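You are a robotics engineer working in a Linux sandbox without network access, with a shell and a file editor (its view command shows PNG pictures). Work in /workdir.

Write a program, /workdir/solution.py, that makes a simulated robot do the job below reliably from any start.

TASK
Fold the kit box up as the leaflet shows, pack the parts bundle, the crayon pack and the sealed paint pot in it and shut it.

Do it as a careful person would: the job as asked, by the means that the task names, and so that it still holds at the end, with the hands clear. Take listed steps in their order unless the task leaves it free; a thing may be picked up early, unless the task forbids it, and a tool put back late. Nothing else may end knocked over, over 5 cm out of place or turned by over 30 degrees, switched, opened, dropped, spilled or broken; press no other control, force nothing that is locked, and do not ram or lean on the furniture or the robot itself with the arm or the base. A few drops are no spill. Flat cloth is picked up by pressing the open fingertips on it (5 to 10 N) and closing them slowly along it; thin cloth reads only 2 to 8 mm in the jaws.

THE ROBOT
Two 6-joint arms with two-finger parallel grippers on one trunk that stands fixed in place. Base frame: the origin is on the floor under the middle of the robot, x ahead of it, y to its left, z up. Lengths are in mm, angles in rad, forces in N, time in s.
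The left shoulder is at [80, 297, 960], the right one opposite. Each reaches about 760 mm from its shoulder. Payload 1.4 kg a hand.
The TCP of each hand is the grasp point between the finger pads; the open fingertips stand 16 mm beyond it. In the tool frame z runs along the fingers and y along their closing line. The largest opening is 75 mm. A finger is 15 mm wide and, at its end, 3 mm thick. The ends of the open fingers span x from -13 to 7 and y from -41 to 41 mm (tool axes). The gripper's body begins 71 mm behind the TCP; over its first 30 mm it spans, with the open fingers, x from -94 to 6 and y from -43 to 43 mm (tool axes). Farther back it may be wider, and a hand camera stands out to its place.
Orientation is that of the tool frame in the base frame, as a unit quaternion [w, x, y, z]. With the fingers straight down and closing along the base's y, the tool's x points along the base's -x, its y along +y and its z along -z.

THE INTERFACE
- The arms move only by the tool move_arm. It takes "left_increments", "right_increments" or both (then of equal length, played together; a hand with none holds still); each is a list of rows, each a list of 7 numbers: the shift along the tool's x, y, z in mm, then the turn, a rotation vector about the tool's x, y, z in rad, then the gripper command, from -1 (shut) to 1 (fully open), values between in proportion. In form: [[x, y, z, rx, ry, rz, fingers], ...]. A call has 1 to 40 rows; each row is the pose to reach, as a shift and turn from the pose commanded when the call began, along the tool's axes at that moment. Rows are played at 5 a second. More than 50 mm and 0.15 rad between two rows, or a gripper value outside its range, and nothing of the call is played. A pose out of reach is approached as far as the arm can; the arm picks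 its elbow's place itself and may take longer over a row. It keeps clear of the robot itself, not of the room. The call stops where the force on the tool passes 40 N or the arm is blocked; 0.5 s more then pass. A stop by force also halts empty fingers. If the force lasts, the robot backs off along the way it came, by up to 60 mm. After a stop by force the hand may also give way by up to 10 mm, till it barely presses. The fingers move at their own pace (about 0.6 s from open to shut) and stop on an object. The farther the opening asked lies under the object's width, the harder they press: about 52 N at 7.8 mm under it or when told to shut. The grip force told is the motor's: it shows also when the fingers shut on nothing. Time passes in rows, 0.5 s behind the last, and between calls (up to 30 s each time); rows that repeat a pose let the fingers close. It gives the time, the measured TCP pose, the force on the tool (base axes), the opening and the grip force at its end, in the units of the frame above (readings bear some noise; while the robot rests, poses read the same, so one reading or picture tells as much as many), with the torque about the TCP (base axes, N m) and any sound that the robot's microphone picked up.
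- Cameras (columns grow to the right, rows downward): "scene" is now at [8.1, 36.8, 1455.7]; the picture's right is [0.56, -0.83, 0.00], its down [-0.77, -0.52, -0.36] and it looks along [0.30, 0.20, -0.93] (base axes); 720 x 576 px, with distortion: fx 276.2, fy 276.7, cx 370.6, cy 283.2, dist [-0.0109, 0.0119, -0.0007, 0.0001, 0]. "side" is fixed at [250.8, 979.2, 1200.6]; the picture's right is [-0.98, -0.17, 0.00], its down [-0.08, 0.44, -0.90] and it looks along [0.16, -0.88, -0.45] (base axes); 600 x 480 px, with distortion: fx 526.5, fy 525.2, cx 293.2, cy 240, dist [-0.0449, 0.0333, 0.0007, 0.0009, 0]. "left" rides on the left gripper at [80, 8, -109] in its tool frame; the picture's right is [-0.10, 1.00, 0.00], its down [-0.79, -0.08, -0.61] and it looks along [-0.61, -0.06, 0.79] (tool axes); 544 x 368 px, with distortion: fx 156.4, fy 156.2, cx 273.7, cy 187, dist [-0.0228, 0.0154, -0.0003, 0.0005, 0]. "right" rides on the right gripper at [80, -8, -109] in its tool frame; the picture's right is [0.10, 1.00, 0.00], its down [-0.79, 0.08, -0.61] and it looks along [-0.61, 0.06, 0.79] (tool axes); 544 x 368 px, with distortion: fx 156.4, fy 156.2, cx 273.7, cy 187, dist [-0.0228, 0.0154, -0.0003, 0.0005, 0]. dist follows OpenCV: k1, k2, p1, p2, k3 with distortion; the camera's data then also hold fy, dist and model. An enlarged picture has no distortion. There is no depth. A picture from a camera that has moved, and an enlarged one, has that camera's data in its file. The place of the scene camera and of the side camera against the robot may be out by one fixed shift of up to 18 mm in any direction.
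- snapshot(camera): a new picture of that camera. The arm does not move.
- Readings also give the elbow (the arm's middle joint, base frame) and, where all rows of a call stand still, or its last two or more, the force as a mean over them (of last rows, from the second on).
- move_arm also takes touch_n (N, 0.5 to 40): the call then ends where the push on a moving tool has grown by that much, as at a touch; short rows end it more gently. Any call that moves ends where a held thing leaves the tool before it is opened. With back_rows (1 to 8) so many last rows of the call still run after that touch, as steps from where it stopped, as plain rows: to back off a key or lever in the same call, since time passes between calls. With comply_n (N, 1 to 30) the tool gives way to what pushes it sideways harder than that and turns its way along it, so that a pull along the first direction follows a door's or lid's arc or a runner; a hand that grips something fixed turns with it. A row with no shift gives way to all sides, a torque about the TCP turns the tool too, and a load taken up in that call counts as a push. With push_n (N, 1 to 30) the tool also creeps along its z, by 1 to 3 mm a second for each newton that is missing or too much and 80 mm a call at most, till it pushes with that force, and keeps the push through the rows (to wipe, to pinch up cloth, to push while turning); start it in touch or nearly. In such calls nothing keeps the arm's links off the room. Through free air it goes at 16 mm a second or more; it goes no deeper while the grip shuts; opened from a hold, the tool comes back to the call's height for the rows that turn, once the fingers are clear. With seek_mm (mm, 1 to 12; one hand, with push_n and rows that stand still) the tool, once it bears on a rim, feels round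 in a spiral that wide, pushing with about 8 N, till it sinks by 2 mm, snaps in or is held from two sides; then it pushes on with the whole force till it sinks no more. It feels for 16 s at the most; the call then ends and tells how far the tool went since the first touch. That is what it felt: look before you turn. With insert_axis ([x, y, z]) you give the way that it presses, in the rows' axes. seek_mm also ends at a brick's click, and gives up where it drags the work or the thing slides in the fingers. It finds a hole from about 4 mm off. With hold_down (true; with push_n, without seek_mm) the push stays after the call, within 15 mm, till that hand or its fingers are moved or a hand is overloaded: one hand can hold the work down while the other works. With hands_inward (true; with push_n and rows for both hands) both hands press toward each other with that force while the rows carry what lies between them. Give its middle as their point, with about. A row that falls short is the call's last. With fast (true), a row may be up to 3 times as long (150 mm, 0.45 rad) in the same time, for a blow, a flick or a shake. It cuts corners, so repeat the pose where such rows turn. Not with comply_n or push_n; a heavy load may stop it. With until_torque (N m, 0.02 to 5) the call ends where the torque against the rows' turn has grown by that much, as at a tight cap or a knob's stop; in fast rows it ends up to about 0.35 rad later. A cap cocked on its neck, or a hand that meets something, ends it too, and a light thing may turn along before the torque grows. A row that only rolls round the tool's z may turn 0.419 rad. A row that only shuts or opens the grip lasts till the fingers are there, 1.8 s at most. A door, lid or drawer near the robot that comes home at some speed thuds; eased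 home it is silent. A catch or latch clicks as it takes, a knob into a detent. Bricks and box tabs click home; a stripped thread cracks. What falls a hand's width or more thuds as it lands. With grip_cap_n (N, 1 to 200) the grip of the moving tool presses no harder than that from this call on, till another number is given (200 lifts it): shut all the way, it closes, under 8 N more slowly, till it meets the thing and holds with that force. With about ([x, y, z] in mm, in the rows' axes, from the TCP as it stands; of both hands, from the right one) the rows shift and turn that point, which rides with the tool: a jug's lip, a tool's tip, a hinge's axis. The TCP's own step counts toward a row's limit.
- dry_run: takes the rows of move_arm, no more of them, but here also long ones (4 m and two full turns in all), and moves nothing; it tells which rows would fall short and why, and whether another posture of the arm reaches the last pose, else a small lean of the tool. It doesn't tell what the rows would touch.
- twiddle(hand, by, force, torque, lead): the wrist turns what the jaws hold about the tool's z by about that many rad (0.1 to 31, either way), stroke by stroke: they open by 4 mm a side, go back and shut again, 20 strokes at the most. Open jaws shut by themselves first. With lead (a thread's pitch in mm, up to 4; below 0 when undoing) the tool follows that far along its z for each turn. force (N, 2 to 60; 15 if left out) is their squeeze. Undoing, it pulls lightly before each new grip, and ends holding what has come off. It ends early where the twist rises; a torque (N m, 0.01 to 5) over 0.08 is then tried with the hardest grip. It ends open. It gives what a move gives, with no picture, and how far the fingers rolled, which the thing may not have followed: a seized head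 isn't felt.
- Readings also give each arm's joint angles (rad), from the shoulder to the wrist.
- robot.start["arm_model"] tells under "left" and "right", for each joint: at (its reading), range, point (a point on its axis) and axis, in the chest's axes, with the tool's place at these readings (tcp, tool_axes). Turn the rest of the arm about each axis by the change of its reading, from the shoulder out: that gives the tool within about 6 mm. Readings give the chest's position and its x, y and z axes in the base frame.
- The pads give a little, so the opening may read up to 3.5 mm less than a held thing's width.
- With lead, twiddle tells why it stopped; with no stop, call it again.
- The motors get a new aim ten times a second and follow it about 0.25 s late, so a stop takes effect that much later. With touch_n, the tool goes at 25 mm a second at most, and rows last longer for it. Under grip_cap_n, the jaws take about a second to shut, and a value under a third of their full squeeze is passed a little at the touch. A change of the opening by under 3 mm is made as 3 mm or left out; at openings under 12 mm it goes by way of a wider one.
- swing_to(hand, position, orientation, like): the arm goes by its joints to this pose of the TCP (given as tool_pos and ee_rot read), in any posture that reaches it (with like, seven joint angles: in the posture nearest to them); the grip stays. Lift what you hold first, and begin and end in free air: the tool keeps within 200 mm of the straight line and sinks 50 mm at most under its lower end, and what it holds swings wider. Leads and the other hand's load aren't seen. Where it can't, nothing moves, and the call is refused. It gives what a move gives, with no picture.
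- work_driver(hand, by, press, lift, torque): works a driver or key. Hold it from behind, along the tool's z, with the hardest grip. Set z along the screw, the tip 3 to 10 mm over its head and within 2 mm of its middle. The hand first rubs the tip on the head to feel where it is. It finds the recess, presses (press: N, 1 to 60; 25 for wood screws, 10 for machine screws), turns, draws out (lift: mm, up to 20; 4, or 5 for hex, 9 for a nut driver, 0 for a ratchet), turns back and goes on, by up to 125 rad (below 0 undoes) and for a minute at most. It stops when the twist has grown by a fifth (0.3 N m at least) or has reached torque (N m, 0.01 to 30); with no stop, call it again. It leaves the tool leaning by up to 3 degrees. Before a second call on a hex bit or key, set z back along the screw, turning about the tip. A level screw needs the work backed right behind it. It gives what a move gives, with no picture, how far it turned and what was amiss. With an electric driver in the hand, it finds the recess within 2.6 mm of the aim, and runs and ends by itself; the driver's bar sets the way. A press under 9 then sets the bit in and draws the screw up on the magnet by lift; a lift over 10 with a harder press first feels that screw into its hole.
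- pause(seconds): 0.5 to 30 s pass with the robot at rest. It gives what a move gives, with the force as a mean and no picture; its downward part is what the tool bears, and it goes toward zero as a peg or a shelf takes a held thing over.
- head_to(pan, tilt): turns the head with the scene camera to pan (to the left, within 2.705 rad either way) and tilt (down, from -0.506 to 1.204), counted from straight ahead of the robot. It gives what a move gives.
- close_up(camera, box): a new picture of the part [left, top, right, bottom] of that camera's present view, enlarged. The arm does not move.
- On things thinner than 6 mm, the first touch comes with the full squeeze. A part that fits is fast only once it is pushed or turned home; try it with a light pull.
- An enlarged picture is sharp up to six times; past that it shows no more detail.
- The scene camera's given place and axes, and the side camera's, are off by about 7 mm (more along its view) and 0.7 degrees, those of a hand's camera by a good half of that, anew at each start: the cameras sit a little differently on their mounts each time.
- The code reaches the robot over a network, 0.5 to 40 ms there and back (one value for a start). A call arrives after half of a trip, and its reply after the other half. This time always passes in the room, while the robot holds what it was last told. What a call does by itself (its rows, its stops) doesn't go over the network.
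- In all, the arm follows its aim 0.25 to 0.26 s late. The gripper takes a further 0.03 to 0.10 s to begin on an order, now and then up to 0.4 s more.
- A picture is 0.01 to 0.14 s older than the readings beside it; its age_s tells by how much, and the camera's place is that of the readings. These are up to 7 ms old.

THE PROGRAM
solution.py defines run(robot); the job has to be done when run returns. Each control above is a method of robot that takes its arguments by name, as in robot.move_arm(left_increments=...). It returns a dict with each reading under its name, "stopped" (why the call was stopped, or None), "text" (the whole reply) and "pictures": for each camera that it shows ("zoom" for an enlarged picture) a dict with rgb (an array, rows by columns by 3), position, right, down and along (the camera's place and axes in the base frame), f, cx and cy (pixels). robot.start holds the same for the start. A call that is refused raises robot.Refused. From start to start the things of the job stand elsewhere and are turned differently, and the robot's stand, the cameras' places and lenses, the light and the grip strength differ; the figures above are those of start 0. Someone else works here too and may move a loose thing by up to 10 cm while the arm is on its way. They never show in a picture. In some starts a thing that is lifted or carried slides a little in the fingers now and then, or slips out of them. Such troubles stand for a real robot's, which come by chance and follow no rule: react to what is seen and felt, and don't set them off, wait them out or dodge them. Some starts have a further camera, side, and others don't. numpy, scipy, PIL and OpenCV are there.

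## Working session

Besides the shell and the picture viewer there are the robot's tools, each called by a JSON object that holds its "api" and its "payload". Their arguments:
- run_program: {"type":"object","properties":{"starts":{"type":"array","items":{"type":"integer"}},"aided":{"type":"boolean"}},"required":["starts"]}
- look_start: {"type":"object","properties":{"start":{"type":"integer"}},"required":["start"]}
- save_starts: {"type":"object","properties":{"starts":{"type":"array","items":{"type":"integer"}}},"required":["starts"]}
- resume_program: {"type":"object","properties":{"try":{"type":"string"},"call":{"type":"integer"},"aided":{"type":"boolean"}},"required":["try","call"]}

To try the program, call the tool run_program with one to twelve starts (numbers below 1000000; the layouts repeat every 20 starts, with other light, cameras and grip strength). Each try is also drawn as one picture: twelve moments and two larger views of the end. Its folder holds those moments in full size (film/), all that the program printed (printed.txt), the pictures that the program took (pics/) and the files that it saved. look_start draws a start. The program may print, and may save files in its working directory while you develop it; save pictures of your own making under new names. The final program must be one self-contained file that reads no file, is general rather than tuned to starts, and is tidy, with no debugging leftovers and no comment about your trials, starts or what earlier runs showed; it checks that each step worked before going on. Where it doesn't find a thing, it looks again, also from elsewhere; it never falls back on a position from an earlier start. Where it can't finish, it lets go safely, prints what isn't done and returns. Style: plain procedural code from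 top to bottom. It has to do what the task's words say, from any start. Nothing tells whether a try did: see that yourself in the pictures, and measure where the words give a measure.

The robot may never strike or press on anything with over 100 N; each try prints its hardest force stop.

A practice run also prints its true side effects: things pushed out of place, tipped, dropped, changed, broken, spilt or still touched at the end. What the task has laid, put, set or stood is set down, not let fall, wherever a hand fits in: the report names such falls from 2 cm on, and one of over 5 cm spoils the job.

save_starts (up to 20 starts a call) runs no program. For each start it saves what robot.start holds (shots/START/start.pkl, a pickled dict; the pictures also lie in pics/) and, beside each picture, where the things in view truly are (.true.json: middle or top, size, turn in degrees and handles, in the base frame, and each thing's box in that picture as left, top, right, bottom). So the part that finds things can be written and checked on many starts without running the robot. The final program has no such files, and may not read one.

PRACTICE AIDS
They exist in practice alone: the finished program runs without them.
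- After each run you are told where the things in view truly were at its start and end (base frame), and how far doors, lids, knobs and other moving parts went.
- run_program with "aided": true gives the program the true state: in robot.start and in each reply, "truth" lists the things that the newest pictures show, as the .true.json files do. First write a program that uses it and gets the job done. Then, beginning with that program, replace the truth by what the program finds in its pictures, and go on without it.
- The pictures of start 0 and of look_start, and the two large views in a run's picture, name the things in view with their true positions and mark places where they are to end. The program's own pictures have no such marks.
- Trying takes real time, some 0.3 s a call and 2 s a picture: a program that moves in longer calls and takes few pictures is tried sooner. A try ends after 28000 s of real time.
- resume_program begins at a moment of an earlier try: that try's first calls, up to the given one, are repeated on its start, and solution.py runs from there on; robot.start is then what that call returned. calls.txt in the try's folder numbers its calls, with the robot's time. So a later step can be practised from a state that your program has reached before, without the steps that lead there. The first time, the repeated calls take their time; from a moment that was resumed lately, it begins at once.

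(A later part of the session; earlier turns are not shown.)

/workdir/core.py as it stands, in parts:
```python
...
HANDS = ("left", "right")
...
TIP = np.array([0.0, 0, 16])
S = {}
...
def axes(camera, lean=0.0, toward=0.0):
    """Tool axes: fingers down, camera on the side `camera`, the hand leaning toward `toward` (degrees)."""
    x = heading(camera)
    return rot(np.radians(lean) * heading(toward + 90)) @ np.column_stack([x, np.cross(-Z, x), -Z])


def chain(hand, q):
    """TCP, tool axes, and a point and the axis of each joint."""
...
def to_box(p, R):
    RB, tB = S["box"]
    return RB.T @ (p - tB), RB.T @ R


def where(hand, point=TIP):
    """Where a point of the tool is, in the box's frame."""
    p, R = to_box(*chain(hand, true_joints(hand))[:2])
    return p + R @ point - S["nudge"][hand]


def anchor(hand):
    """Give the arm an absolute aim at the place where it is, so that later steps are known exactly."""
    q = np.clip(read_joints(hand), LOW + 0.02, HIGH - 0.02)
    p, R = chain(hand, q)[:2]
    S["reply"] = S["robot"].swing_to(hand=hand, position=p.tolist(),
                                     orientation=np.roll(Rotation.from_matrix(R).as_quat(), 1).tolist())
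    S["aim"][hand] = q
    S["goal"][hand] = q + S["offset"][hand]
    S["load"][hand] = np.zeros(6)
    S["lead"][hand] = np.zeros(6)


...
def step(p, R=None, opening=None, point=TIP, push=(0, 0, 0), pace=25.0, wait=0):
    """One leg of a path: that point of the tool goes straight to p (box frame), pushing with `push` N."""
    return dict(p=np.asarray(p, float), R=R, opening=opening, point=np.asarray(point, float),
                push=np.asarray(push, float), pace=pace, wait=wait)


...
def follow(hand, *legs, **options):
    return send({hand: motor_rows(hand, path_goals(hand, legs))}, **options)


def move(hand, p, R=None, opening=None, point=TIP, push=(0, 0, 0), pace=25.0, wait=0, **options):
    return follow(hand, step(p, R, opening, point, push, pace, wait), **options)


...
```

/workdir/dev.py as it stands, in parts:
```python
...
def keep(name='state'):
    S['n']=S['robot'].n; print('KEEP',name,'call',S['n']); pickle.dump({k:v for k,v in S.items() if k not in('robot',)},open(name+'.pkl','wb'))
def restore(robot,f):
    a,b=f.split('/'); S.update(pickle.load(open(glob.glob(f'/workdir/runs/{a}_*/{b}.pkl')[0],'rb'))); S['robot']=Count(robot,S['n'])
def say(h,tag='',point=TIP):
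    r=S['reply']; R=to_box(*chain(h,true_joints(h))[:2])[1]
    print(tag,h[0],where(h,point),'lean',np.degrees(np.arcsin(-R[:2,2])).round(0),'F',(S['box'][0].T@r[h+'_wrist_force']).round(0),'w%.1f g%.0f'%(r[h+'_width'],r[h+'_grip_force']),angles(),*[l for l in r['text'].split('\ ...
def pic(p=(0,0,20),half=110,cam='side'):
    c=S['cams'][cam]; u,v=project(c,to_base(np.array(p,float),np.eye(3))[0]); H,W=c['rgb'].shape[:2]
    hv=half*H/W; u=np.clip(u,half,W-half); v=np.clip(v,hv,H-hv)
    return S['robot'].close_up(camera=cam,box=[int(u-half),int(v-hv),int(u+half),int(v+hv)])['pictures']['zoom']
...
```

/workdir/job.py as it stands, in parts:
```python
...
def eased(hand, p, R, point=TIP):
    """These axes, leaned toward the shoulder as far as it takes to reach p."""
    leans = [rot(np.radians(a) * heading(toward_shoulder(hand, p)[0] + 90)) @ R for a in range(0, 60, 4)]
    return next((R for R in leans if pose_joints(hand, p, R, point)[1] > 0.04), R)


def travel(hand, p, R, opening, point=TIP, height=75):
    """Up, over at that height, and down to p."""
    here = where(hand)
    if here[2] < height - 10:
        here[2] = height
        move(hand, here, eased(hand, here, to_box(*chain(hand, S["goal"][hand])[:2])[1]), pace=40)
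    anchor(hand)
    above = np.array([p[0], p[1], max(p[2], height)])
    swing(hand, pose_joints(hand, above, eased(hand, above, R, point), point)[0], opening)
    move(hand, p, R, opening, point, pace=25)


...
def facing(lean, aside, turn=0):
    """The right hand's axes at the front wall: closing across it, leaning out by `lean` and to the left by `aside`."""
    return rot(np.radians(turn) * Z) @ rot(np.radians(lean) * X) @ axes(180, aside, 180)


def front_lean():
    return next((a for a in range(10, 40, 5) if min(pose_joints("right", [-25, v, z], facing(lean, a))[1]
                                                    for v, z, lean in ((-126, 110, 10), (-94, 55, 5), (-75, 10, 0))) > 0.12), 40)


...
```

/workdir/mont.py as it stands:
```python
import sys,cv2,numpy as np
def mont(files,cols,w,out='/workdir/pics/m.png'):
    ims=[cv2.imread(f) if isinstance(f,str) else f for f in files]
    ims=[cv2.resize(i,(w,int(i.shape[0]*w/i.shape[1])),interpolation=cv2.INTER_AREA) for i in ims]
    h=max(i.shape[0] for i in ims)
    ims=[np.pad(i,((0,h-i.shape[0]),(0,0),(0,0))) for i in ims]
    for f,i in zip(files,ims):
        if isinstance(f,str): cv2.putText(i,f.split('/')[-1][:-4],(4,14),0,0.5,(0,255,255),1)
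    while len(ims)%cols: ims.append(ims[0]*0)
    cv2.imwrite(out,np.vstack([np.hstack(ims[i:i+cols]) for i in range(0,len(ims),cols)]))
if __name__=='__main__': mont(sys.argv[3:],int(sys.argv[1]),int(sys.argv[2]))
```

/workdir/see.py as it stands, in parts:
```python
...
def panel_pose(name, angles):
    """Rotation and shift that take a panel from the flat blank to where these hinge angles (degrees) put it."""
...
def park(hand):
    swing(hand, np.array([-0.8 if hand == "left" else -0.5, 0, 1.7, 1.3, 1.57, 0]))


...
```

View /workdir/pics/m.png

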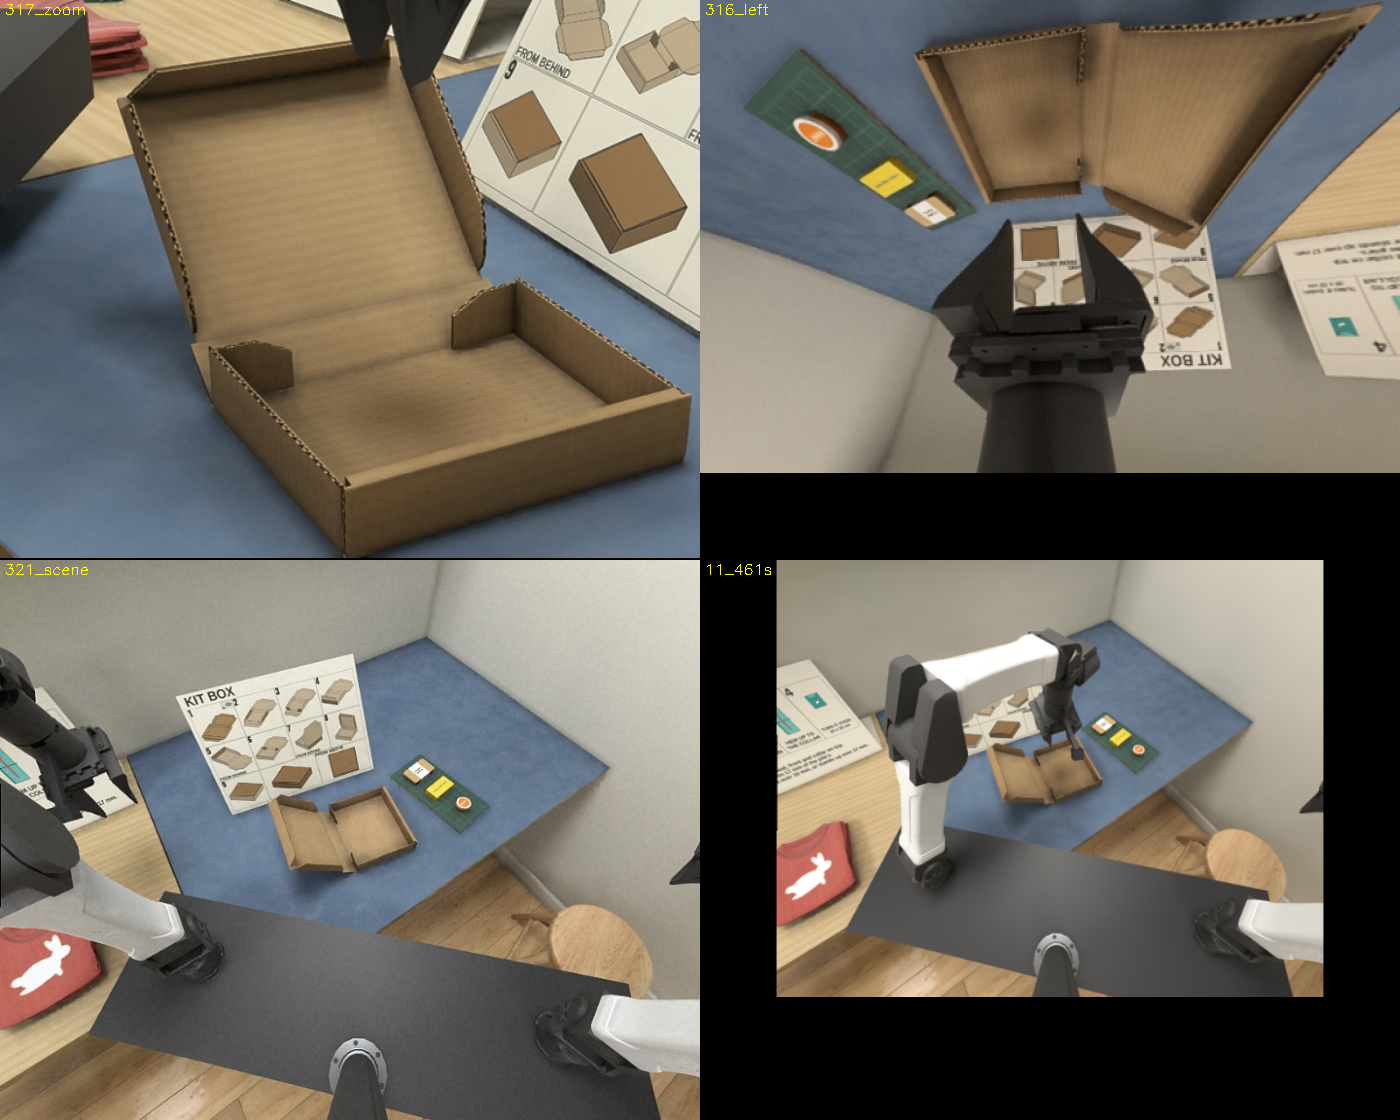

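```bash
cd /workdir
cat >> job.py <<'E'


def on_lid(total, radius, back=90):
    """A point of the lid's outside, when back wall and lid together stand at that angle."""
    wall = min(total - 8, back)
    R, t = panel_pose("lid", {"back wall": wall, "lid": total - wall})
    return R @ [0, 118.5 + radius, 0] + t


def shut():
    start = S["angle"]["back wall"] + S["angle"]["lid"]
    R, nose = facing(35, front_lean()), (6, 3.3, 16)
    travel("right", np.array([0, -100, 45.0]), R, 0, nose)
    follow("right", step([0, -92, 22], R, 0, nose, pace=10), step([0, -84, 22], R, 0, nose, pace=5)); say("right", "stop", nose)
    hand, R, slant, tip = "left", axes(90), (-31, 0, -9.6), (-7, 0, 16)
    travel(hand, on_lid(start, 154.6) + [0, 14, 14], R, 70, slant, height=200); say(hand, "behind", slant)
    pic((0, 60, 70), 150)
    for totals in ((start, 60, 75), (90, 105), (120, 133)):
        follow(hand, *[step(on_lid(total, 154.6), R, 70, slant, (0, -2, -2), pace=14) for total in totals]); say(hand, f"push {on_lid(totals[-1], 154.6)}", slant)
        pic((0, 30, 70), 150)
    follow(hand, *[step(on_lid(total, 118), R, 70, tip, (0, -1, -3), pace=10) for total in (140, 148)]); say(hand, f"tips {on_lid(148, 118)}", tip)
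    pic((0, 0, 50), 130)
    move("right", [0, -170, 70]); park("right")
    keep("ajar")
    for totals in ((155, 162), (166, 170), (175, 180)):
        follow(hand, *[step(on_lid(total, 118, 87), R, 70, tip, (0, 0, -4), pace=6) for total in totals]); say(hand, f"down {on_lid(totals[-1], 118, 87)}", tip)
        pic((0, 0, 30), 110)
    move(hand, on_lid(180, 118), R, 70, tip, (0, -3, -15), pace=5, wait=15); say(hand, "home", tip)
    pic((0, 0, 30), 110)
    keep("home")
    move(hand, on_lid(180, 118) + 60 * Z, R, 70, tip, pace=8, wait=10); say(hand, "off", tip)
    pic((0, 0, 30), 110)
E
cat > solution.py <<'E'
import sys; sys.path.insert(0,'/workdir')
from pack import *
def run(robot):
    restore(robot,'075/done')
    shut()
E
```

```text
(no output)
```

{"api": "resume_program", "payload": {"try": "075_start18", "call": 269, "aided": true}}

```text
start 18: the program crashed; ended at 482 s after 16 calls; force stops 0; side effects: kit box front is still touched; kit box lid is still touched; picture: runs/078_start18/film.png
truly, at the start (base frame, mm): kit box middle [376.0, 122.0, 741.0], turned 35.0 degrees; parts bundle middle [658.0, -39.0, 755.0], turned -37.0 degrees; kit box inside top [375.0, 123.0, 743.0], turned 35.0 degrees; crayon pack middle [610.0, -103.0, 755.0], turned -37.0 degrees; sealed paint pot middle [563.0, -168.0, 759.0], turned -37.0 degrees; kit box left side middle [284.0, 57.0, 741.0], turned to 0.0 degrees (shut 90.0, open 0.0); kit box left front ear middle [342.0, -25.0, 741.0], turned to 0.0 degrees (shut 90.0, open 0.0); kit box back wall middle [319.0, 204.0, 741.0], turned to -0.0 degrees (shut 90.0, open 0.0); kit box left back ear middle [227.0, 139.0, 741.0], turned to 0.0 degrees (shut 90.0, open 0.0); kit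 box front wall middle [434.0, 40.0, 741.0], turned to -0.0 degrees (shut 90.0, open 0.0); kit box wall top middle [446.0, 22.0, 741.0], turned to 0.0 degrees (shut 90.0, open 0.0); kit box right side middle [468.0, 187.0, 741.0], turned to 0.0 degrees (shut 90.0, open 0.0); kit box inner wall middle [459.0, 4.0, 741.0], turned to 0.0 degrees (shut 90.0, open 0.0); kit box lid middle [264.0, 282.0, 741.0], turned to 0.0 degrees (shut 90.0, open 0.0); kit box right back ear middle [411.0, 268.0, 741.0], turned to 0.0 degrees (shut 90.0, open 0.0); kit box left lid wing middle [178.0, 225.0, 741.0], turned to 0.0 degrees (shut 90.0, open 0.0)
truly, at the end (base frame, mm): kit box middle [450.0, 61.0, 741.0], turned 35.0 degrees; parts bundle middle [658.0, -39.0, 755.0], turned -37.0 degrees; kit box inside top [449.0, 62.0, 743.0], turned 35.0 degrees; crayon pack middle [610.0, -103.0, 755.0], turned -37.0 degrees; sealed paint pot middle [563.0, -168.0, 759.0], turned -37.0 degrees; kit box wall top middle [495.0, -4.0, 779.0], turned to 81.0 degrees (shut 90.0, open 0.0); kit box front wall middle [497.0, -6.0, 760.0], turned to 89.3 degrees (shut 90.0, open 0.0); kit box inner wall middle [493.0, -1.0, 761.0], turned to 97.7 degrees (shut 90.0, open 0.0); kit box lid flap middle [471.0, 31.0, 879.0], turned to 89.7 degrees (shut 90.0, open 0.0); kit box lid middle [434.0, 83.0, 834.0], turned to 43.2 degrees (shut 90.0, open 0.0); kit box left front ear middle [436.0, -45.0, 760.0], turned to 89.4 degrees (shut 90.0, open 0.0); kit box right lid wing middle [516.0, 126.0, 826.0], turned to 84.5 degrees (shut 90.0, open 0.0); kit box left lid wing middle [366.0, 22.0, 826.0], turned to 82.5 degrees (shut 90.0, open 0.0); kit box right side middle [527.0, 114.0, 760.0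], turned to 90.5 degrees (shut 90.0, open 0.0); kit box back wall middle [404.0, 127.0, 760.0], turned to 90.9 degrees (shut 90.0, open 0.0); kit box left side middle [373.0, 7.0, 760.0], turned to 88.4 degrees (shut 90.0, open 0.0)
truly, parts that move: kit box left side turns from 90 (shut) to 0 (open) degrees: 0 at the start, 0 to 88.4 on the way, 88.4 at the end; kit box left front ear turns from 90 (shut) to 0 (open) degrees: 0 at the start, 0 to 89.4 on the way, 89.4 at the end; kit box back wall turns from 90 (shut) to 0 (open) degrees: -0 at the start, -0 to 90.9 on the way, 90.9 at the end; kit box left back ear turns from 90 (shut) to 0 (open) degrees: 0 at the start, 0 to 94.2 on the way, 94.2 at the end; kit box front wall turns from 90 (shut) to 0 (open) degrees: -0 at the start, -0 to 89.3 on the way, 89.3 at the end; kit box wall top turns from 90 (shut) to 0 (open) degrees: 0 at the start, 0 to 81 on the way, 81 at the end; kit box right side turns from 90 (shut) to 0 (open) degrees: 0 at the start, 0 to 90.5 on the way, 90.5 at the end; kit box inner wall turns from 90 (shut) to 0 (open) degrees: 0 at the start, 0 to 97.7 on the way, 97.7 at the end
stop r [  0.5 -83.4  24.4] lean [-15. -34.] F [17. -6. -3.] w0.0 g40 FL=90 box 447,65,741 34 t0
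behind l [  0.7 236.6 145.1] lean [0. 0.] F [-1. -1.  3.] w69.5 g0 
push [  0.  137.3 184.4] l [  0.3 128.8 183.3] lean [-0.  2.] F [-1.  6. -0.] w69.9 g0 LID=14 box 450,61,741 35 t0
push [  0.   42.8 188. ] l [  0.5  31.1 187.2] lean [-0.  3.] F [-3.  8. -2.] w69.9 g0 LID=19
push [  0.  -22.9 152.3] l [ -2.7 -27.9 148.7] lean [0. 1.] F [-3. 12. -1.] w69.9 g0 BW=91 LID=44 box 450,61,742 35 t0
   ! None ['left hand out of reach, approached as far as the arm can: row 1 (row 1: the arm would meet the other arm; short by 9.0 mm and 0.0 rad)']
Traceback (most recent call last):
  File "solution.py", line 5, in run
    shut()
    ~~~~^^
  File "/workdir/job.py", line 324, in shut
    follow(hand, *[step(on_lid(total, 118), R, 70, tip, (0, -1, -3), pace=10) for total in (140, 148)]); say(hand, f"tips {on_lid(148, 118)}", tip)
    ~~~~~~^^^^^^^^^^^^^^^^^^^^^^^^^^^^^^^^^^^^^^^^^^^^^^^^^^^^^^^^^^^^^^^^^^^^^^^^^^^^^^^^^^^^^^^^^^^^^
  File "/workdir/core.py", line 221, in follow
    return send({hand: motor_rows(hand, path_goals(hand, legs))}, **options)
  File "/workdir/core.py", line 163, in send
    raise Stuck(stopped or "out of reach")
core.Stuck: out of reach
```

```bash
cd /workdir && python3 mont.py 2 600 $(ls runs/078_start18/pics/*zoom.png | tail -4)
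```

```text
(no output)
```

View /workdir/pics/m.png

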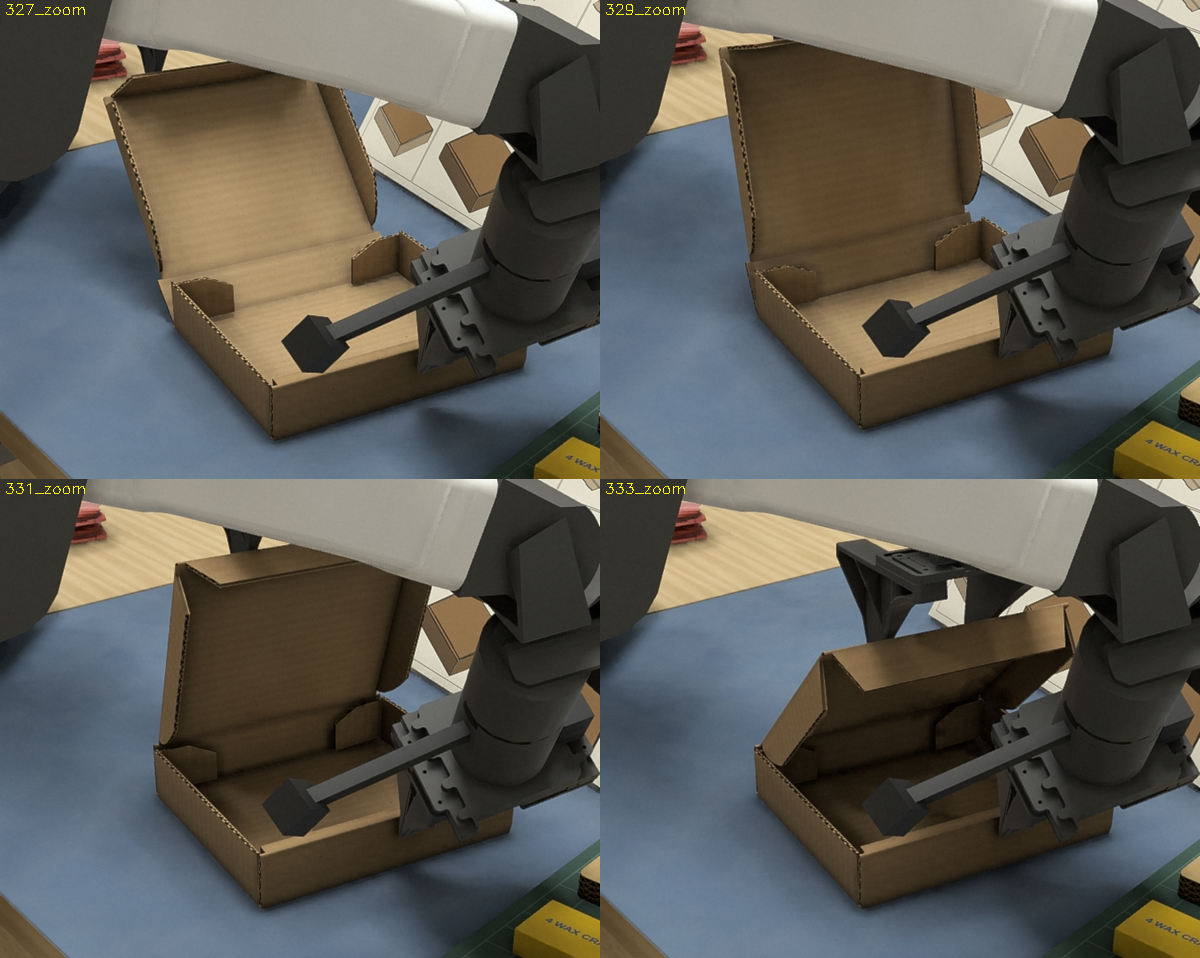

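```bash
cd /workdir && python3 - <<'E'
s=open('job.py').read()
old=s[s.index('    follow(hand, *[step(on_lid(total, 118), R, 70, tip, (0, -1, -3)'):s.index('    keep("ajar")')]
new='''    move("right", [0, -170, 70]); park("right"); say(hand, "alone", slant)
    follow(hand, *[step(on_lid(total, 118), R, 70, tip, (0, -1, -3), pace=10) for total in (140, 148)]); say(hand, f"tips {on_lid(148, 118)}", tip)
    pic((0, 0, 50), 130)
'''
s=s.replace(old,new).replace("facing(35, front_lean())","facing(45, front_lean())")
open('job.py','w').write(s)
E
```

```text
(no output)
```

{"api": "resume_program", "payload": {"try": "075_start18", "call": 269, "aided": true}}

```text
start 18: the program crashed; ended at 465 s after 2 calls; force stops 0; side effects: none; picture: runs/079_start18/film.png
truly, at the start (base frame, mm): kit box middle [376.0, 122.0, 741.0], turned 35.0 degrees; parts bundle middle [658.0, -39.0, 755.0], turned -37.0 degrees; kit box inside top [375.0, 123.0, 743.0], turned 35.0 degrees; crayon pack middle [610.0, -103.0, 755.0], turned -37.0 degrees; sealed paint pot middle [563.0, -168.0, 759.0], turned -37.0 degrees; kit box left side middle [284.0, 57.0, 741.0], turned to 0.0 degrees (shut 90.0, open 0.0); kit box left front ear middle [342.0, -25.0, 741.0], turned to 0.0 degrees (shut 90.0, open 0.0); kit box back wall middle [319.0, 204.0, 741.0], turned to -0.0 degrees (shut 90.0, open 0.0); kit box left back ear middle [227.0, 139.0, 741.0], turned to 0.0 degrees (shut 90.0, open 0.0); kit box front wall middle [434.0, 40.0, 741.0], turned to -0.0 degrees (shut 90.0, open 0.0); kit box wall top middle [446.0, 22.0, 741.0], turned to 0.0 degrees (shut 90.0, open 0.0); kit box right side middle [468.0, 187.0, 741.0], turned to 0.0 degrees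 (shut 90.0, open 0.0); kit box inner wall middle [459.0, 4.0, 741.0], turned to 0.0 degrees (shut 90.0, open 0.0); kit box lid middle [264.0, 282.0, 741.0], turned to 0.0 degrees (shut 90.0, open 0.0); kit box right back ear middle [411.0, 268.0, 741.0], turned to 0.0 degrees (shut 90.0, open 0.0); kit box left lid wing middle [178.0, 225.0, 741.0], turned to 0.0 degrees (shut 90.0, open 0.0)
truly, at the end (base frame, mm): kit box middle [447.0, 65.0, 741.0], turned 34.0 degrees; parts bundle middle [658.0, -39.0, 755.0], turned -37.0 degrees; kit box inside top [446.0, 67.0, 743.0], turned 34.0 degrees; crayon pack middle [610.0, -103.0, 755.0], turned -37.0 degrees; sealed paint pot middle [563.0, -168.0, 759.0], turned -37.0 degrees; kit box wall top middle [491.0, 0.0, 779.0], turned to 81.0 degrees (shut 90.0, open 0.0); kit box front wall middle [492.0, -2.0, 760.0], turned to 89.2 degrees (shut 90.0, open 0.0); kit box inner wall middle [489.0, 3.0, 761.0], turned to 97.7 degrees (shut 90.0, open 0.0); kit box left front ear middle [431.0, -40.0, 760.0], turned to 89.4 degrees (shut 90.0, open 0.0); goods board middle [610.0, -103.0, 743.0], turned -37.0 degrees; kit box right side middle [524.0, 118.0, 760.0], turned to 90.5 degrees (shut 90.0, open 0.0); kit box left side middle [368.0, 12.0, 760.0], turned to 88.4 degrees (shut 90.0, open 0.0); kit box lid middle [354.0, 202.0, 818.0], turned to 7.6 degrees (shut 90.0, open 0.0); kit box left lid wing middle [283.0, 145.0, 830.0], turned to 82.5 degrees (shut 90.0, open 0.0); kit box lid flap middle [330.0, 239.0, 882.0], turned to 89.7 degrees (shut 90.0, open 0.0); kit box left back ear middle [343.0, 88.0, 760.0], turned to 94.2 degrees (shut 90.0, open 0.0)
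truly, parts that move: kit box left side turns from 90 (shut) to 0 (open) degrees: 0 at the start, 0 to 88.4 on the way, 88.4 at the end; kit box left front ear turns from 90 (shut) to 0 (open) degrees: 0 at the start, 0 to 89.4 on the way, 89.4 at the end; kit box back wall turns from 90 (shut) to 0 (open) degrees: -0 at the start, -0 to 37.4 on the way, 37.4 at the end; kit box left back ear turns from 90 (shut) to 0 (open) degrees: 0 at the start, 0 to 94.2 on the way, 94.2 at the end; kit box front wall turns from 90 (shut) to 0 (open) degrees: -0 at the start, -0 to 89.2 on the way, 89.2 at the end; kit box wall top turns from 90 (shut) to 0 (open) degrees: 0 at the start, 0 to 81 on the way, 81 at the end; kit box right side turns from 90 (shut) to 0 (open) degrees: 0 at the start, 0 to 90.5 on the way, 90.5 at the end; kit box inner wall turns from 90 (shut) to 0 (open) degrees: 0 at the start, 0 to 97.7 on the way, 97.7 at the end
Traceback (most recent call last):
  File "solution.py", line 5, in run
    shut()
    ~~~~^^
  File "/workdir/job.py", line 316, in shut
    travel("right", np.array([0, -100, 45.0]), R, 0, nose)
    ~~~~~~^^^^^^^^^^^^^^^^^^^^^^^^^^^^^^^^^^^^^^^^^^^^^^^^
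  File "/workdir/job.py", line 33, in travel
    move(hand, p, R, opening, point, pace=25)
    ~~~~^^^^^^^^^^^^^^^^^^^^^^^^^^^^^^^^^^^^^
  File "/workdir/core.py", line 225, in move
    return follow(hand, step(p, R, opening, point, push, pace, wait), **options)
  File "/workdir/core.py", line 221, in follow
    return send({hand: motor_rows(hand, path_goals(hand, legs))}, **options)
                                        ~~~~~~~~~~^^^^^^^^^^^^
  File "/workdir/core.py", line 203, in path_goals
    raise Stuck(f"the {hand} hand can't reach {leg['p'].round()} {q1.round(2)}")
core.Stuck: the right hand can't reach [   0. -100.   45.] [ 0.3  1.4  0.4  1.2  0.8 -0.1]
```

```bash
cd /workdir && sed -i 's/facing(45, front_lean())/facing(35, front_lean())/' job.py
```

```text
(no output)
```

{"api": "resume_program", "payload": {"try": "075_start18", "call": 269, "aided": true}}

```text
start 18: the program crashed; ended at 480 s after 14 calls; force stops 0; side effects: kit box front is still touched; kit box lid is still touched; picture: runs/080_start18/film.png
truly, at the start (base frame, mm): kit box middle [376.0, 122.0, 741.0], turned 35.0 degrees; parts bundle middle [658.0, -39.0, 755.0], turned -37.0 degrees; kit box inside top [375.0, 123.0, 743.0], turned 35.0 degrees; crayon pack middle [610.0, -103.0, 755.0], turned -37.0 degrees; sealed paint pot middle [563.0, -168.0, 759.0], turned -37.0 degrees; kit box left side middle [284.0, 57.0, 741.0], turned to 0.0 degrees (shut 90.0, open 0.0); kit box left front ear middle [342.0, -25.0, 741.0], turned to 0.0 degrees (shut 90.0, open 0.0); kit box back wall middle [319.0, 204.0, 741.0], turned to -0.0 degrees (shut 90.0, open 0.0); kit box left back ear middle [227.0, 139.0, 741.0], turned to 0.0 degrees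 (shut 90.0, open 0.0); kit box front wall middle [434.0, 40.0, 741.0], turned to -0.0 degrees (shut 90.0, open 0.0); kit box wall top middle [446.0, 22.0, 741.0], turned to 0.0 degrees (shut 90.0, open 0.0); kit box right side middle [468.0, 187.0, 741.0], turned to 0.0 degrees (shut 90.0, open 0.0); kit box inner wall middle [459.0, 4.0, 741.0], turned to 0.0 degrees (shut 90.0, open 0.0); kit box lid middle [264.0, 282.0, 741.0], turned to 0.0 degrees (shut 90.0, open 0.0); kit box right back ear middle [411.0, 268.0, 741.0], turned to 0.0 degrees (shut 90.0, open 0.0); kit box left lid wing middle [178.0, 225.0, 741.0], turned to 0.0 degrees (shut 90.0, open 0.0)
truly, at the end (base frame, mm): kit box middle [450.0, 61.0, 742.0], turned 35.0 degrees; parts bundle middle [658.0, -39.0, 755.0], turned -37.0 degrees; kit box inside top [449.0, 62.0, 743.0], turned 35.0 degrees; crayon pack middle [610.0, -103.0, 755.0], turned -37.0 degrees; sealed paint pot middle [563.0, -168.0, 759.0], turned -37.0 degrees; kit box wall top middle [495.0, -4.0, 779.0], turned to 81.0 degrees (shut 90.0, open 0.0); kit box front wall middle [496.0, -7.0, 760.0], turned to 89.3 degrees (shut 90.0, open 0.0); kit box inner wall middle [492.0, -1.0, 761.0], turned to 97.7 degrees (shut 90.0, open 0.0); kit box lid flap middle [471.0, 30.0, 877.0], turned to 89.7 degrees (shut 90.0, open 0.0); kit box lid middle [435.0, 83.0, 833.0], turned to 43.8 degrees (shut 90.0, open 0.0); kit box left front ear middle [435.0, -45.0, 760.0], turned to 89.4 degrees (shut 90.0, open 0.0); kit box right lid wing middle [516.0, 125.0, 825.0], turned to 84.5 degrees (shut 90.0, open 0.0); kit box left lid wing middle [366.0, 21.0, 825.0], turned to 82.5 degrees (shut 90.0, open 0.0); kit box right side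 middle [527.0, 114.0, 760.0], turned to 90.5 degrees (shut 90.0, open 0.0); kit box back wall middle [404.0, 127.0, 760.0], turned to 90.9 degrees (shut 90.0, open 0.0); kit box left side middle [372.0, 7.0, 760.0], turned to 88.4 degrees (shut 90.0, open 0.0)
truly, parts that move: kit box left side turns from 90 (shut) to 0 (open) degrees: 0 at the start, 0 to 88.4 on the way, 88.4 at the end; kit box left front ear turns from 90 (shut) to 0 (open) degrees: 0 at the start, 0 to 89.4 on the way, 89.4 at the end; kit box back wall turns from 90 (shut) to 0 (open) degrees: -0 at the start, -0 to 90.9 on the way, 90.9 at the end; kit box left back ear turns from 90 (shut) to 0 (open) degrees: 0 at the start, 0 to 94.2 on the way, 94.2 at the end; kit box front wall turns from 90 (shut) to 0 (open) degrees: -0 at the start, -0 to 89.3 on the way, 89.3 at the end; kit box wall top turns from 90 (shut) to 0 (open) degrees: 0 at the start, 0 to 81 on the way, 81 at the end; kit box right side turns from 90 (shut) to 0 (open) degrees: 0 at the start, 0 to 90.5 on the way, 90.5 at the end; kit box inner wall turns from 90 (shut) to 0 (open) degrees: 0 at the start, 0 to 97.7 on the way, 97.7 at the end
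stop r [ -0.9 -83.4  22. ] lean [-15. -34.] F [10. -4. -2.] w0.0 g40 FL=90 box 447,65,741 34 t0
behind l [ -0.3 236.9 145.4] lean [0. 0.] F [ 0. -0.  2.] w69.5 g0 
push [  0.  137.3 184.4] l [  0.9 128.6 183.1] lean [-0.  2.] F [-0.  3.  1.] w69.9 g0 LID=13 box 450,61,741 35 t0
push [  0.   42.8 188. ] l [  0.8  31.7 187.5] lean [-0.  3.] F [-3.  9. -2.] w69.9 g0 LID=19
push [  0.  -22.9 152.3] l [ -2.7 -28.8 149.2] lean [1. 1.] F [-3. 10. -1.] w69.9 g0 BW=91 LID=44 box 450,61,742 35 t0
Traceback (most recent call last):
  File "solution.py", line 5, in run
    shut()
    ~~~~^^
  File "/workdir/job.py", line 324, in shut
    move("right", [0, -170, 70]); park("right"); say(hand, "alone", slant)
    ~~~~^^^^^^^^^^^^^^^^^^^^^^^^
  File "/workdir/core.py", line 225, in move
    return follow(hand, step(p, R, opening, point, push, pace, wait), **options)
  File "/workdir/core.py", line 221, in follow
    return send({hand: motor_rows(hand, path_goals(hand, legs))}, **options)
                                        ~~~~~~~~~~^^^^^^^^^^^^
  File "/workdir/core.py", line 203, in path_goals
    raise Stuck(f"the {hand} hand can't reach {leg['p'].round()} {q1.round(2)}")
core.Stuck: the right hand can't reach [   0. -170.   70.] [ 0.2  1.3  0.4  1.3  0.9 -0.2]
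```

```bash
cd /workdir && cat > mock.py <<'E'
"offline stand-in: perfect tracking, records goals"
import core, see, dev, job, pack
from pack import *
LOG=[]
def fake_reply():
    r=dict(S.get('reply') or {},text='',stopped=None)
    for h in HANDS:
        r[h+'_joint angles']=np.insert(S['goal'][h]-S['offset'][h],2,0); r[h+'_width']=max(S['opening'][h],2.3); r[h+'_wrist_force']=np.zeros(3); r[h+'_grip_force']=0
    S['reply']=r
def fsend(aims,**o):
    for h,rows in aims.items():
        if rows: S['aim'][h],S['opening'][h]=rows[-1]
    fake_reply()
_mr=core.motor_rows
def fmr(h,goals):
    for q,l,o in goals: LOG.append((S.get('tag'),h,q,S['goal']['left' if h=='right' else 'right']))
    return _mr(h,goals)
def install():
    for m in (core,see,dev,job,pack):
        m.send=fsend; m.motor_rows=fmr
        for n in ('anchor','settle','say','pic','keep','tlook','look'): setattr(m,n,lambda *a,**k:None)
def load(f):
    install(); restore(type('R',(),dict(start=None,Refused=None))(),f); fake_reply()
E
python3 - <<'E'
s=open('job.py').read()
s=s.replace('''move("right", [0, -170, 70]); park("right");''','''move("right", [-10, -105, 30]); lift("right"); park("right");''')
old=s[s.index('def travel('):s.index('    anchor(hand)\n    above')]
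new='''def lift(hand, height=75):
    here = where(hand)
    if here[2] < height - 10:
        here[2] = height
        move(hand, here, eased(hand, here, to_box(*chain(hand, S["goal"][hand])[:2])[1]), pace=40)


def travel(hand, p, R, opening, point=TIP, height=75):
    """Up, over at that height, and down to p."""
    lift(hand, height)
'''
s=s.replace(old,new)
open('job.py','w').write(s)
E
python3 -c "
from mock import *
load('075/done'); job.shut(); print(len(LOG))"
```

```text
Traceback (most recent call last):
  File "<string>", line 3, in <module>
    load('075/done'); job.shut(); print(len(LOG))
                      ~~~~~~~~^^
  File "/workdir/job.py", line 338, in shut
    move(hand, on_lid(180, 118) + 60 * Z, R, 70, tip, pace=8, wait=10); say(hand, "off", tip)
    ~~~~^^^^^^^^^^^^^^^^^^^^^^^^^^^^^^^^^^^^^^^^^^^^^^^^^^^^^^^^^^^^^^
  File "/workdir/core.py", line 225, in move
    return follow(hand, step(p, R, opening, point, push, pace, wait), **options)
  File "/workdir/core.py", line 221, in follow
    return send({hand: motor_rows(hand, path_goals(hand, legs))}, **options)
                                        ~~~~~~~~~~^^^^^^^^^^^^
  File "/workdir/core.py", line 203, in path_goals
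    raise Stuck(f"the {hand} hand can't reach {leg['p'].round()} {q1.round(2)}")
core.Stuck: the left hand can't reach [  0. -36. 100.] [ 0.6  1.2  0.5  1.5  1.6 -0.4]
```

```bash
cd /workdir && sed -i 's/    move(hand, on_lid(180, 118) + 60 \* Z, R, 70, tip, pace=8, wait=10); say(hand, "off", tip)/    move(hand, on_lid(180, 118) + 60 * Z, axes(90, 15, 90), 70, tip, pace=8, wait=10); say(hand, "off", tip)/' job.py && python3 -c "
from mock import *
load('075/done'); job.shut(); print(len(LOG))"
```

```text
137
```

{"api": "resume_program", "payload": {"try": "075_start18", "call": 269, "aided": true}}

```text
start 18: the program crashed; ended at 494 s after 27 calls; force stops 0; side effects: kit box lid is still touched; picture: runs/081_start18/film.png
truly, at the start (base frame, mm): kit box middle [376.0, 122.0, 741.0], turned 35.0 degrees; parts bundle middle [658.0, -39.0, 755.0], turned -37.0 degrees; kit box inside top [375.0, 123.0, 743.0], turned 35.0 degrees; crayon pack middle [610.0, -103.0, 755.0], turned -37.0 degrees; sealed paint pot middle [563.0, -168.0, 759.0], turned -37.0 degrees; kit box left side middle [284.0, 57.0, 741.0], turned to 0.0 degrees (shut 90.0, open 0.0); kit box left front ear middle [342.0, -25.0, 741.0], turned to 0.0 degrees (shut 90.0, open 0.0); kit box back wall middle [319.0, 204.0, 741.0], turned to -0.0 degrees (shut 90.0, open 0.0); kit box left back ear middle [227.0, 139.0, 741.0], turned to 0.0 degrees (shut 90.0, open 0.0); kit box front wall middle [434.0, 40.0, 741.0], turned to -0.0 degrees (shut 90.0, open 0.0); kit box wall top middle [446.0, 22.0, 741.0], turned to 0.0 degrees (shut 90.0, open 0.0); kit box right side middle [468.0, 187.0, 741.0], turned to 0.0 degrees (shut 90.0, open 0.0); kit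 box inner wall middle [459.0, 4.0, 741.0], turned to 0.0 degrees (shut 90.0, open 0.0); kit box lid middle [264.0, 282.0, 741.0], turned to 0.0 degrees (shut 90.0, open 0.0); kit box right back ear middle [411.0, 268.0, 741.0], turned to 0.0 degrees (shut 90.0, open 0.0); kit box left lid wing middle [178.0, 225.0, 741.0], turned to 0.0 degrees (shut 90.0, open 0.0)
truly, at the end (base frame, mm): kit box middle [463.0, 49.0, 741.0], turned 35.0 degrees; parts bundle middle [658.0, -39.0, 755.0], turned -37.0 degrees; kit box inside top [462.0, 51.0, 743.0], turned 35.0 degrees; crayon pack middle [610.0, -103.0, 755.0], turned -37.0 degrees; sealed paint pot middle [563.0, -168.0, 759.0], turned -37.0 degrees; kit box lid middle [446.0, 73.0, 835.0], turned to 42.0 degrees (shut 90.0, open 0.0); kit box lid flap middle [482.0, 21.0, 881.0], turned to 89.7 degrees (shut 90.0, open 0.0); kit box left lid wing middle [378.0, 11.0, 827.0], turned to 82.4 degrees (shut 90.0, open 0.0); kit box right lid wing middle [529.0, 116.0, 827.0], turned to 76.1 degrees (shut 90.0, open 0.0); kit box back wall middle [416.0, 116.0, 760.0], turned to 90.9 degrees (shut 90.0, open 0.0); kit box wall top middle [508.0, -15.0, 779.0], turned to 81.0 degrees (shut 90.0, open 0.0); kit box left back ear middle [359.0, 69.0, 760.0], turned to 96.1 degrees (shut 90.0, open 0.0); kit box right back ear middle [479.0, 154.0, 761.0], turned to 96.0 degrees (shut 90.0, open 0.0); kit box left side middle [385.0, -5.0, 760.0], turned to 88.4 degrees (shut 90.0, open 0.0); kit box inner wall middle [506.0, -12.0, 761.0], turned to 97.7 degrees (shut 90.0, open 0.0); kit box right side middle [540.0, 103.0, 760.0], turned to 87.8 degrees (shut 90.0, open 0.0)
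truly, parts that move: kit box left side turns from 90 (shut) to 0 (open) degrees: 0 at the start, 0 to 88.4 on the way, 88.4 at the end; kit box left front ear turns from 90 (shut) to 0 (open) degrees: 0 at the start, 0 to 89.4 on the way, 89.4 at the end; kit box back wall turns from 90 (shut) to 0 (open) degrees: -0 at the start, -0 to 91.2 on the way, 90.9 at the end; kit box left back ear turns from 90 (shut) to 0 (open) degrees: 0 at the start, 0 to 99.6 on the way, 96.1 at the end; kit box front wall turns from 90 (shut) to 0 (open) degrees: -0 at the start, -0 to 89.3 on the way, 89.2 at the end; kit box wall top turns from 90 (shut) to 0 (open) degrees: 0 at the start, 0 to 81 on the way, 81 at the end; kit box right side turns from 90 (shut) to 0 (open) degrees: 0 at the start, 0 to 90.5 on the way, 87.8 at the end; kit box inner wall turns from 90 (shut) to 0 (open) degrees: 0 at the start, 0 to 97.7 on the way, 97.7 at the end
stop r [  0.2 -83.4  23.5] lean [-15. -34.] F [17. -5. -2.] w0.0 g39 FL=90 box 447,65,741 34 t0
behind l [  0.3 237.  144.9] lean [-0.  0.] F [-1. -1.  3.] w69.5 g0 
push [  0.  137.3 184.4] l [  1.3 128.9 183.1] lean [0. 2.] F [-2.  6. -1.] w69.9 g0 LID=13 box 450,62,741 35 t0
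push [  0.   42.8 188. ] l [  0.6  31.2 186.4] lean [-0.  3.] F [-4.  9. -1.] w69.9 g0 LID=19 box 450,61,741 35 t0
push [  0.  -22.9 152.3] l [ -3.2 -28.5 149. ] lean [1. 1.] F [-1.  4.  1.] w69.9 g0 BW=91 LID=44 box 450,61,742 35 t0
alone l [ -2.7 -28.8 149.5] lean [0. 1.] F [-2.  8. -1.] w69.5 g0  box 451,60,741 34 t0
tips [  0.  -17.9 102. ] l [ -2.5 -14.  116.4] lean [1. 0.] F [-2. 11.  5.] w69.5 g0 LID=46 box 453,57,741 34 t0
KEEP ajar call 288
down [  0.  -28.4  76. ] l [ -2.7 -15.4 112.7] lean [ 1. -1.] F [-3. 10. 14.] w69.5 g0 RS=88 RBE=100 RW=78
down [  0.  -32.5  60.1] l [ -3.  -16.6 112. ] lean [ 1. -1.] F [-2. 10. 20.] w69.5 g0 
down [  0.  -34.6  39.6] l [ -3.3 -13.2 107.3] lean [ 1. -2.] F [-2. 12. 26.] w69.5 g0 LBE=100
   ! stopped in row 5 (left hand): the arm was blocked (hand on something outside); the commanded pose is now the measured one []
Traceback (most recent call last):
  File "solution.py", line 5, in run
    shut()
    ~~~~^^
  File "/workdir/job.py", line 335, in shut
    move(hand, on_lid(180, 118), R, 70, tip, (0, -3, -15), pace=5, wait=15); say(hand, "home", tip)
    ~~~~^^^^^^^^^^^^^^^^^^^^^^^^^^^^^^^^^^^^^^^^^^^^^^^^^^^^^^^^^^^^^^^^^^^
  File "/workdir/core.py", line 225, in move
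    return follow(hand, step(p, R, opening, point, push, pace, wait), **options)
  File "/workdir/core.py", line 221, in follow
    return send({hand: motor_rows(hand, path_goals(hand, legs))}, **options)
  File "/workdir/core.py", line 163, in send
    raise Stuck(stopped or "out of reach")
core.Stuck: stopped in row 5 (left hand): the arm was blocked (hand on something outside); the commanded pose is now the measured one
```

```bash
cd /workdir && python3 mont.py 2 700 $(ls runs/081_start18/pics/*zoom.png | tail -4)
```

```text
(no output)
```

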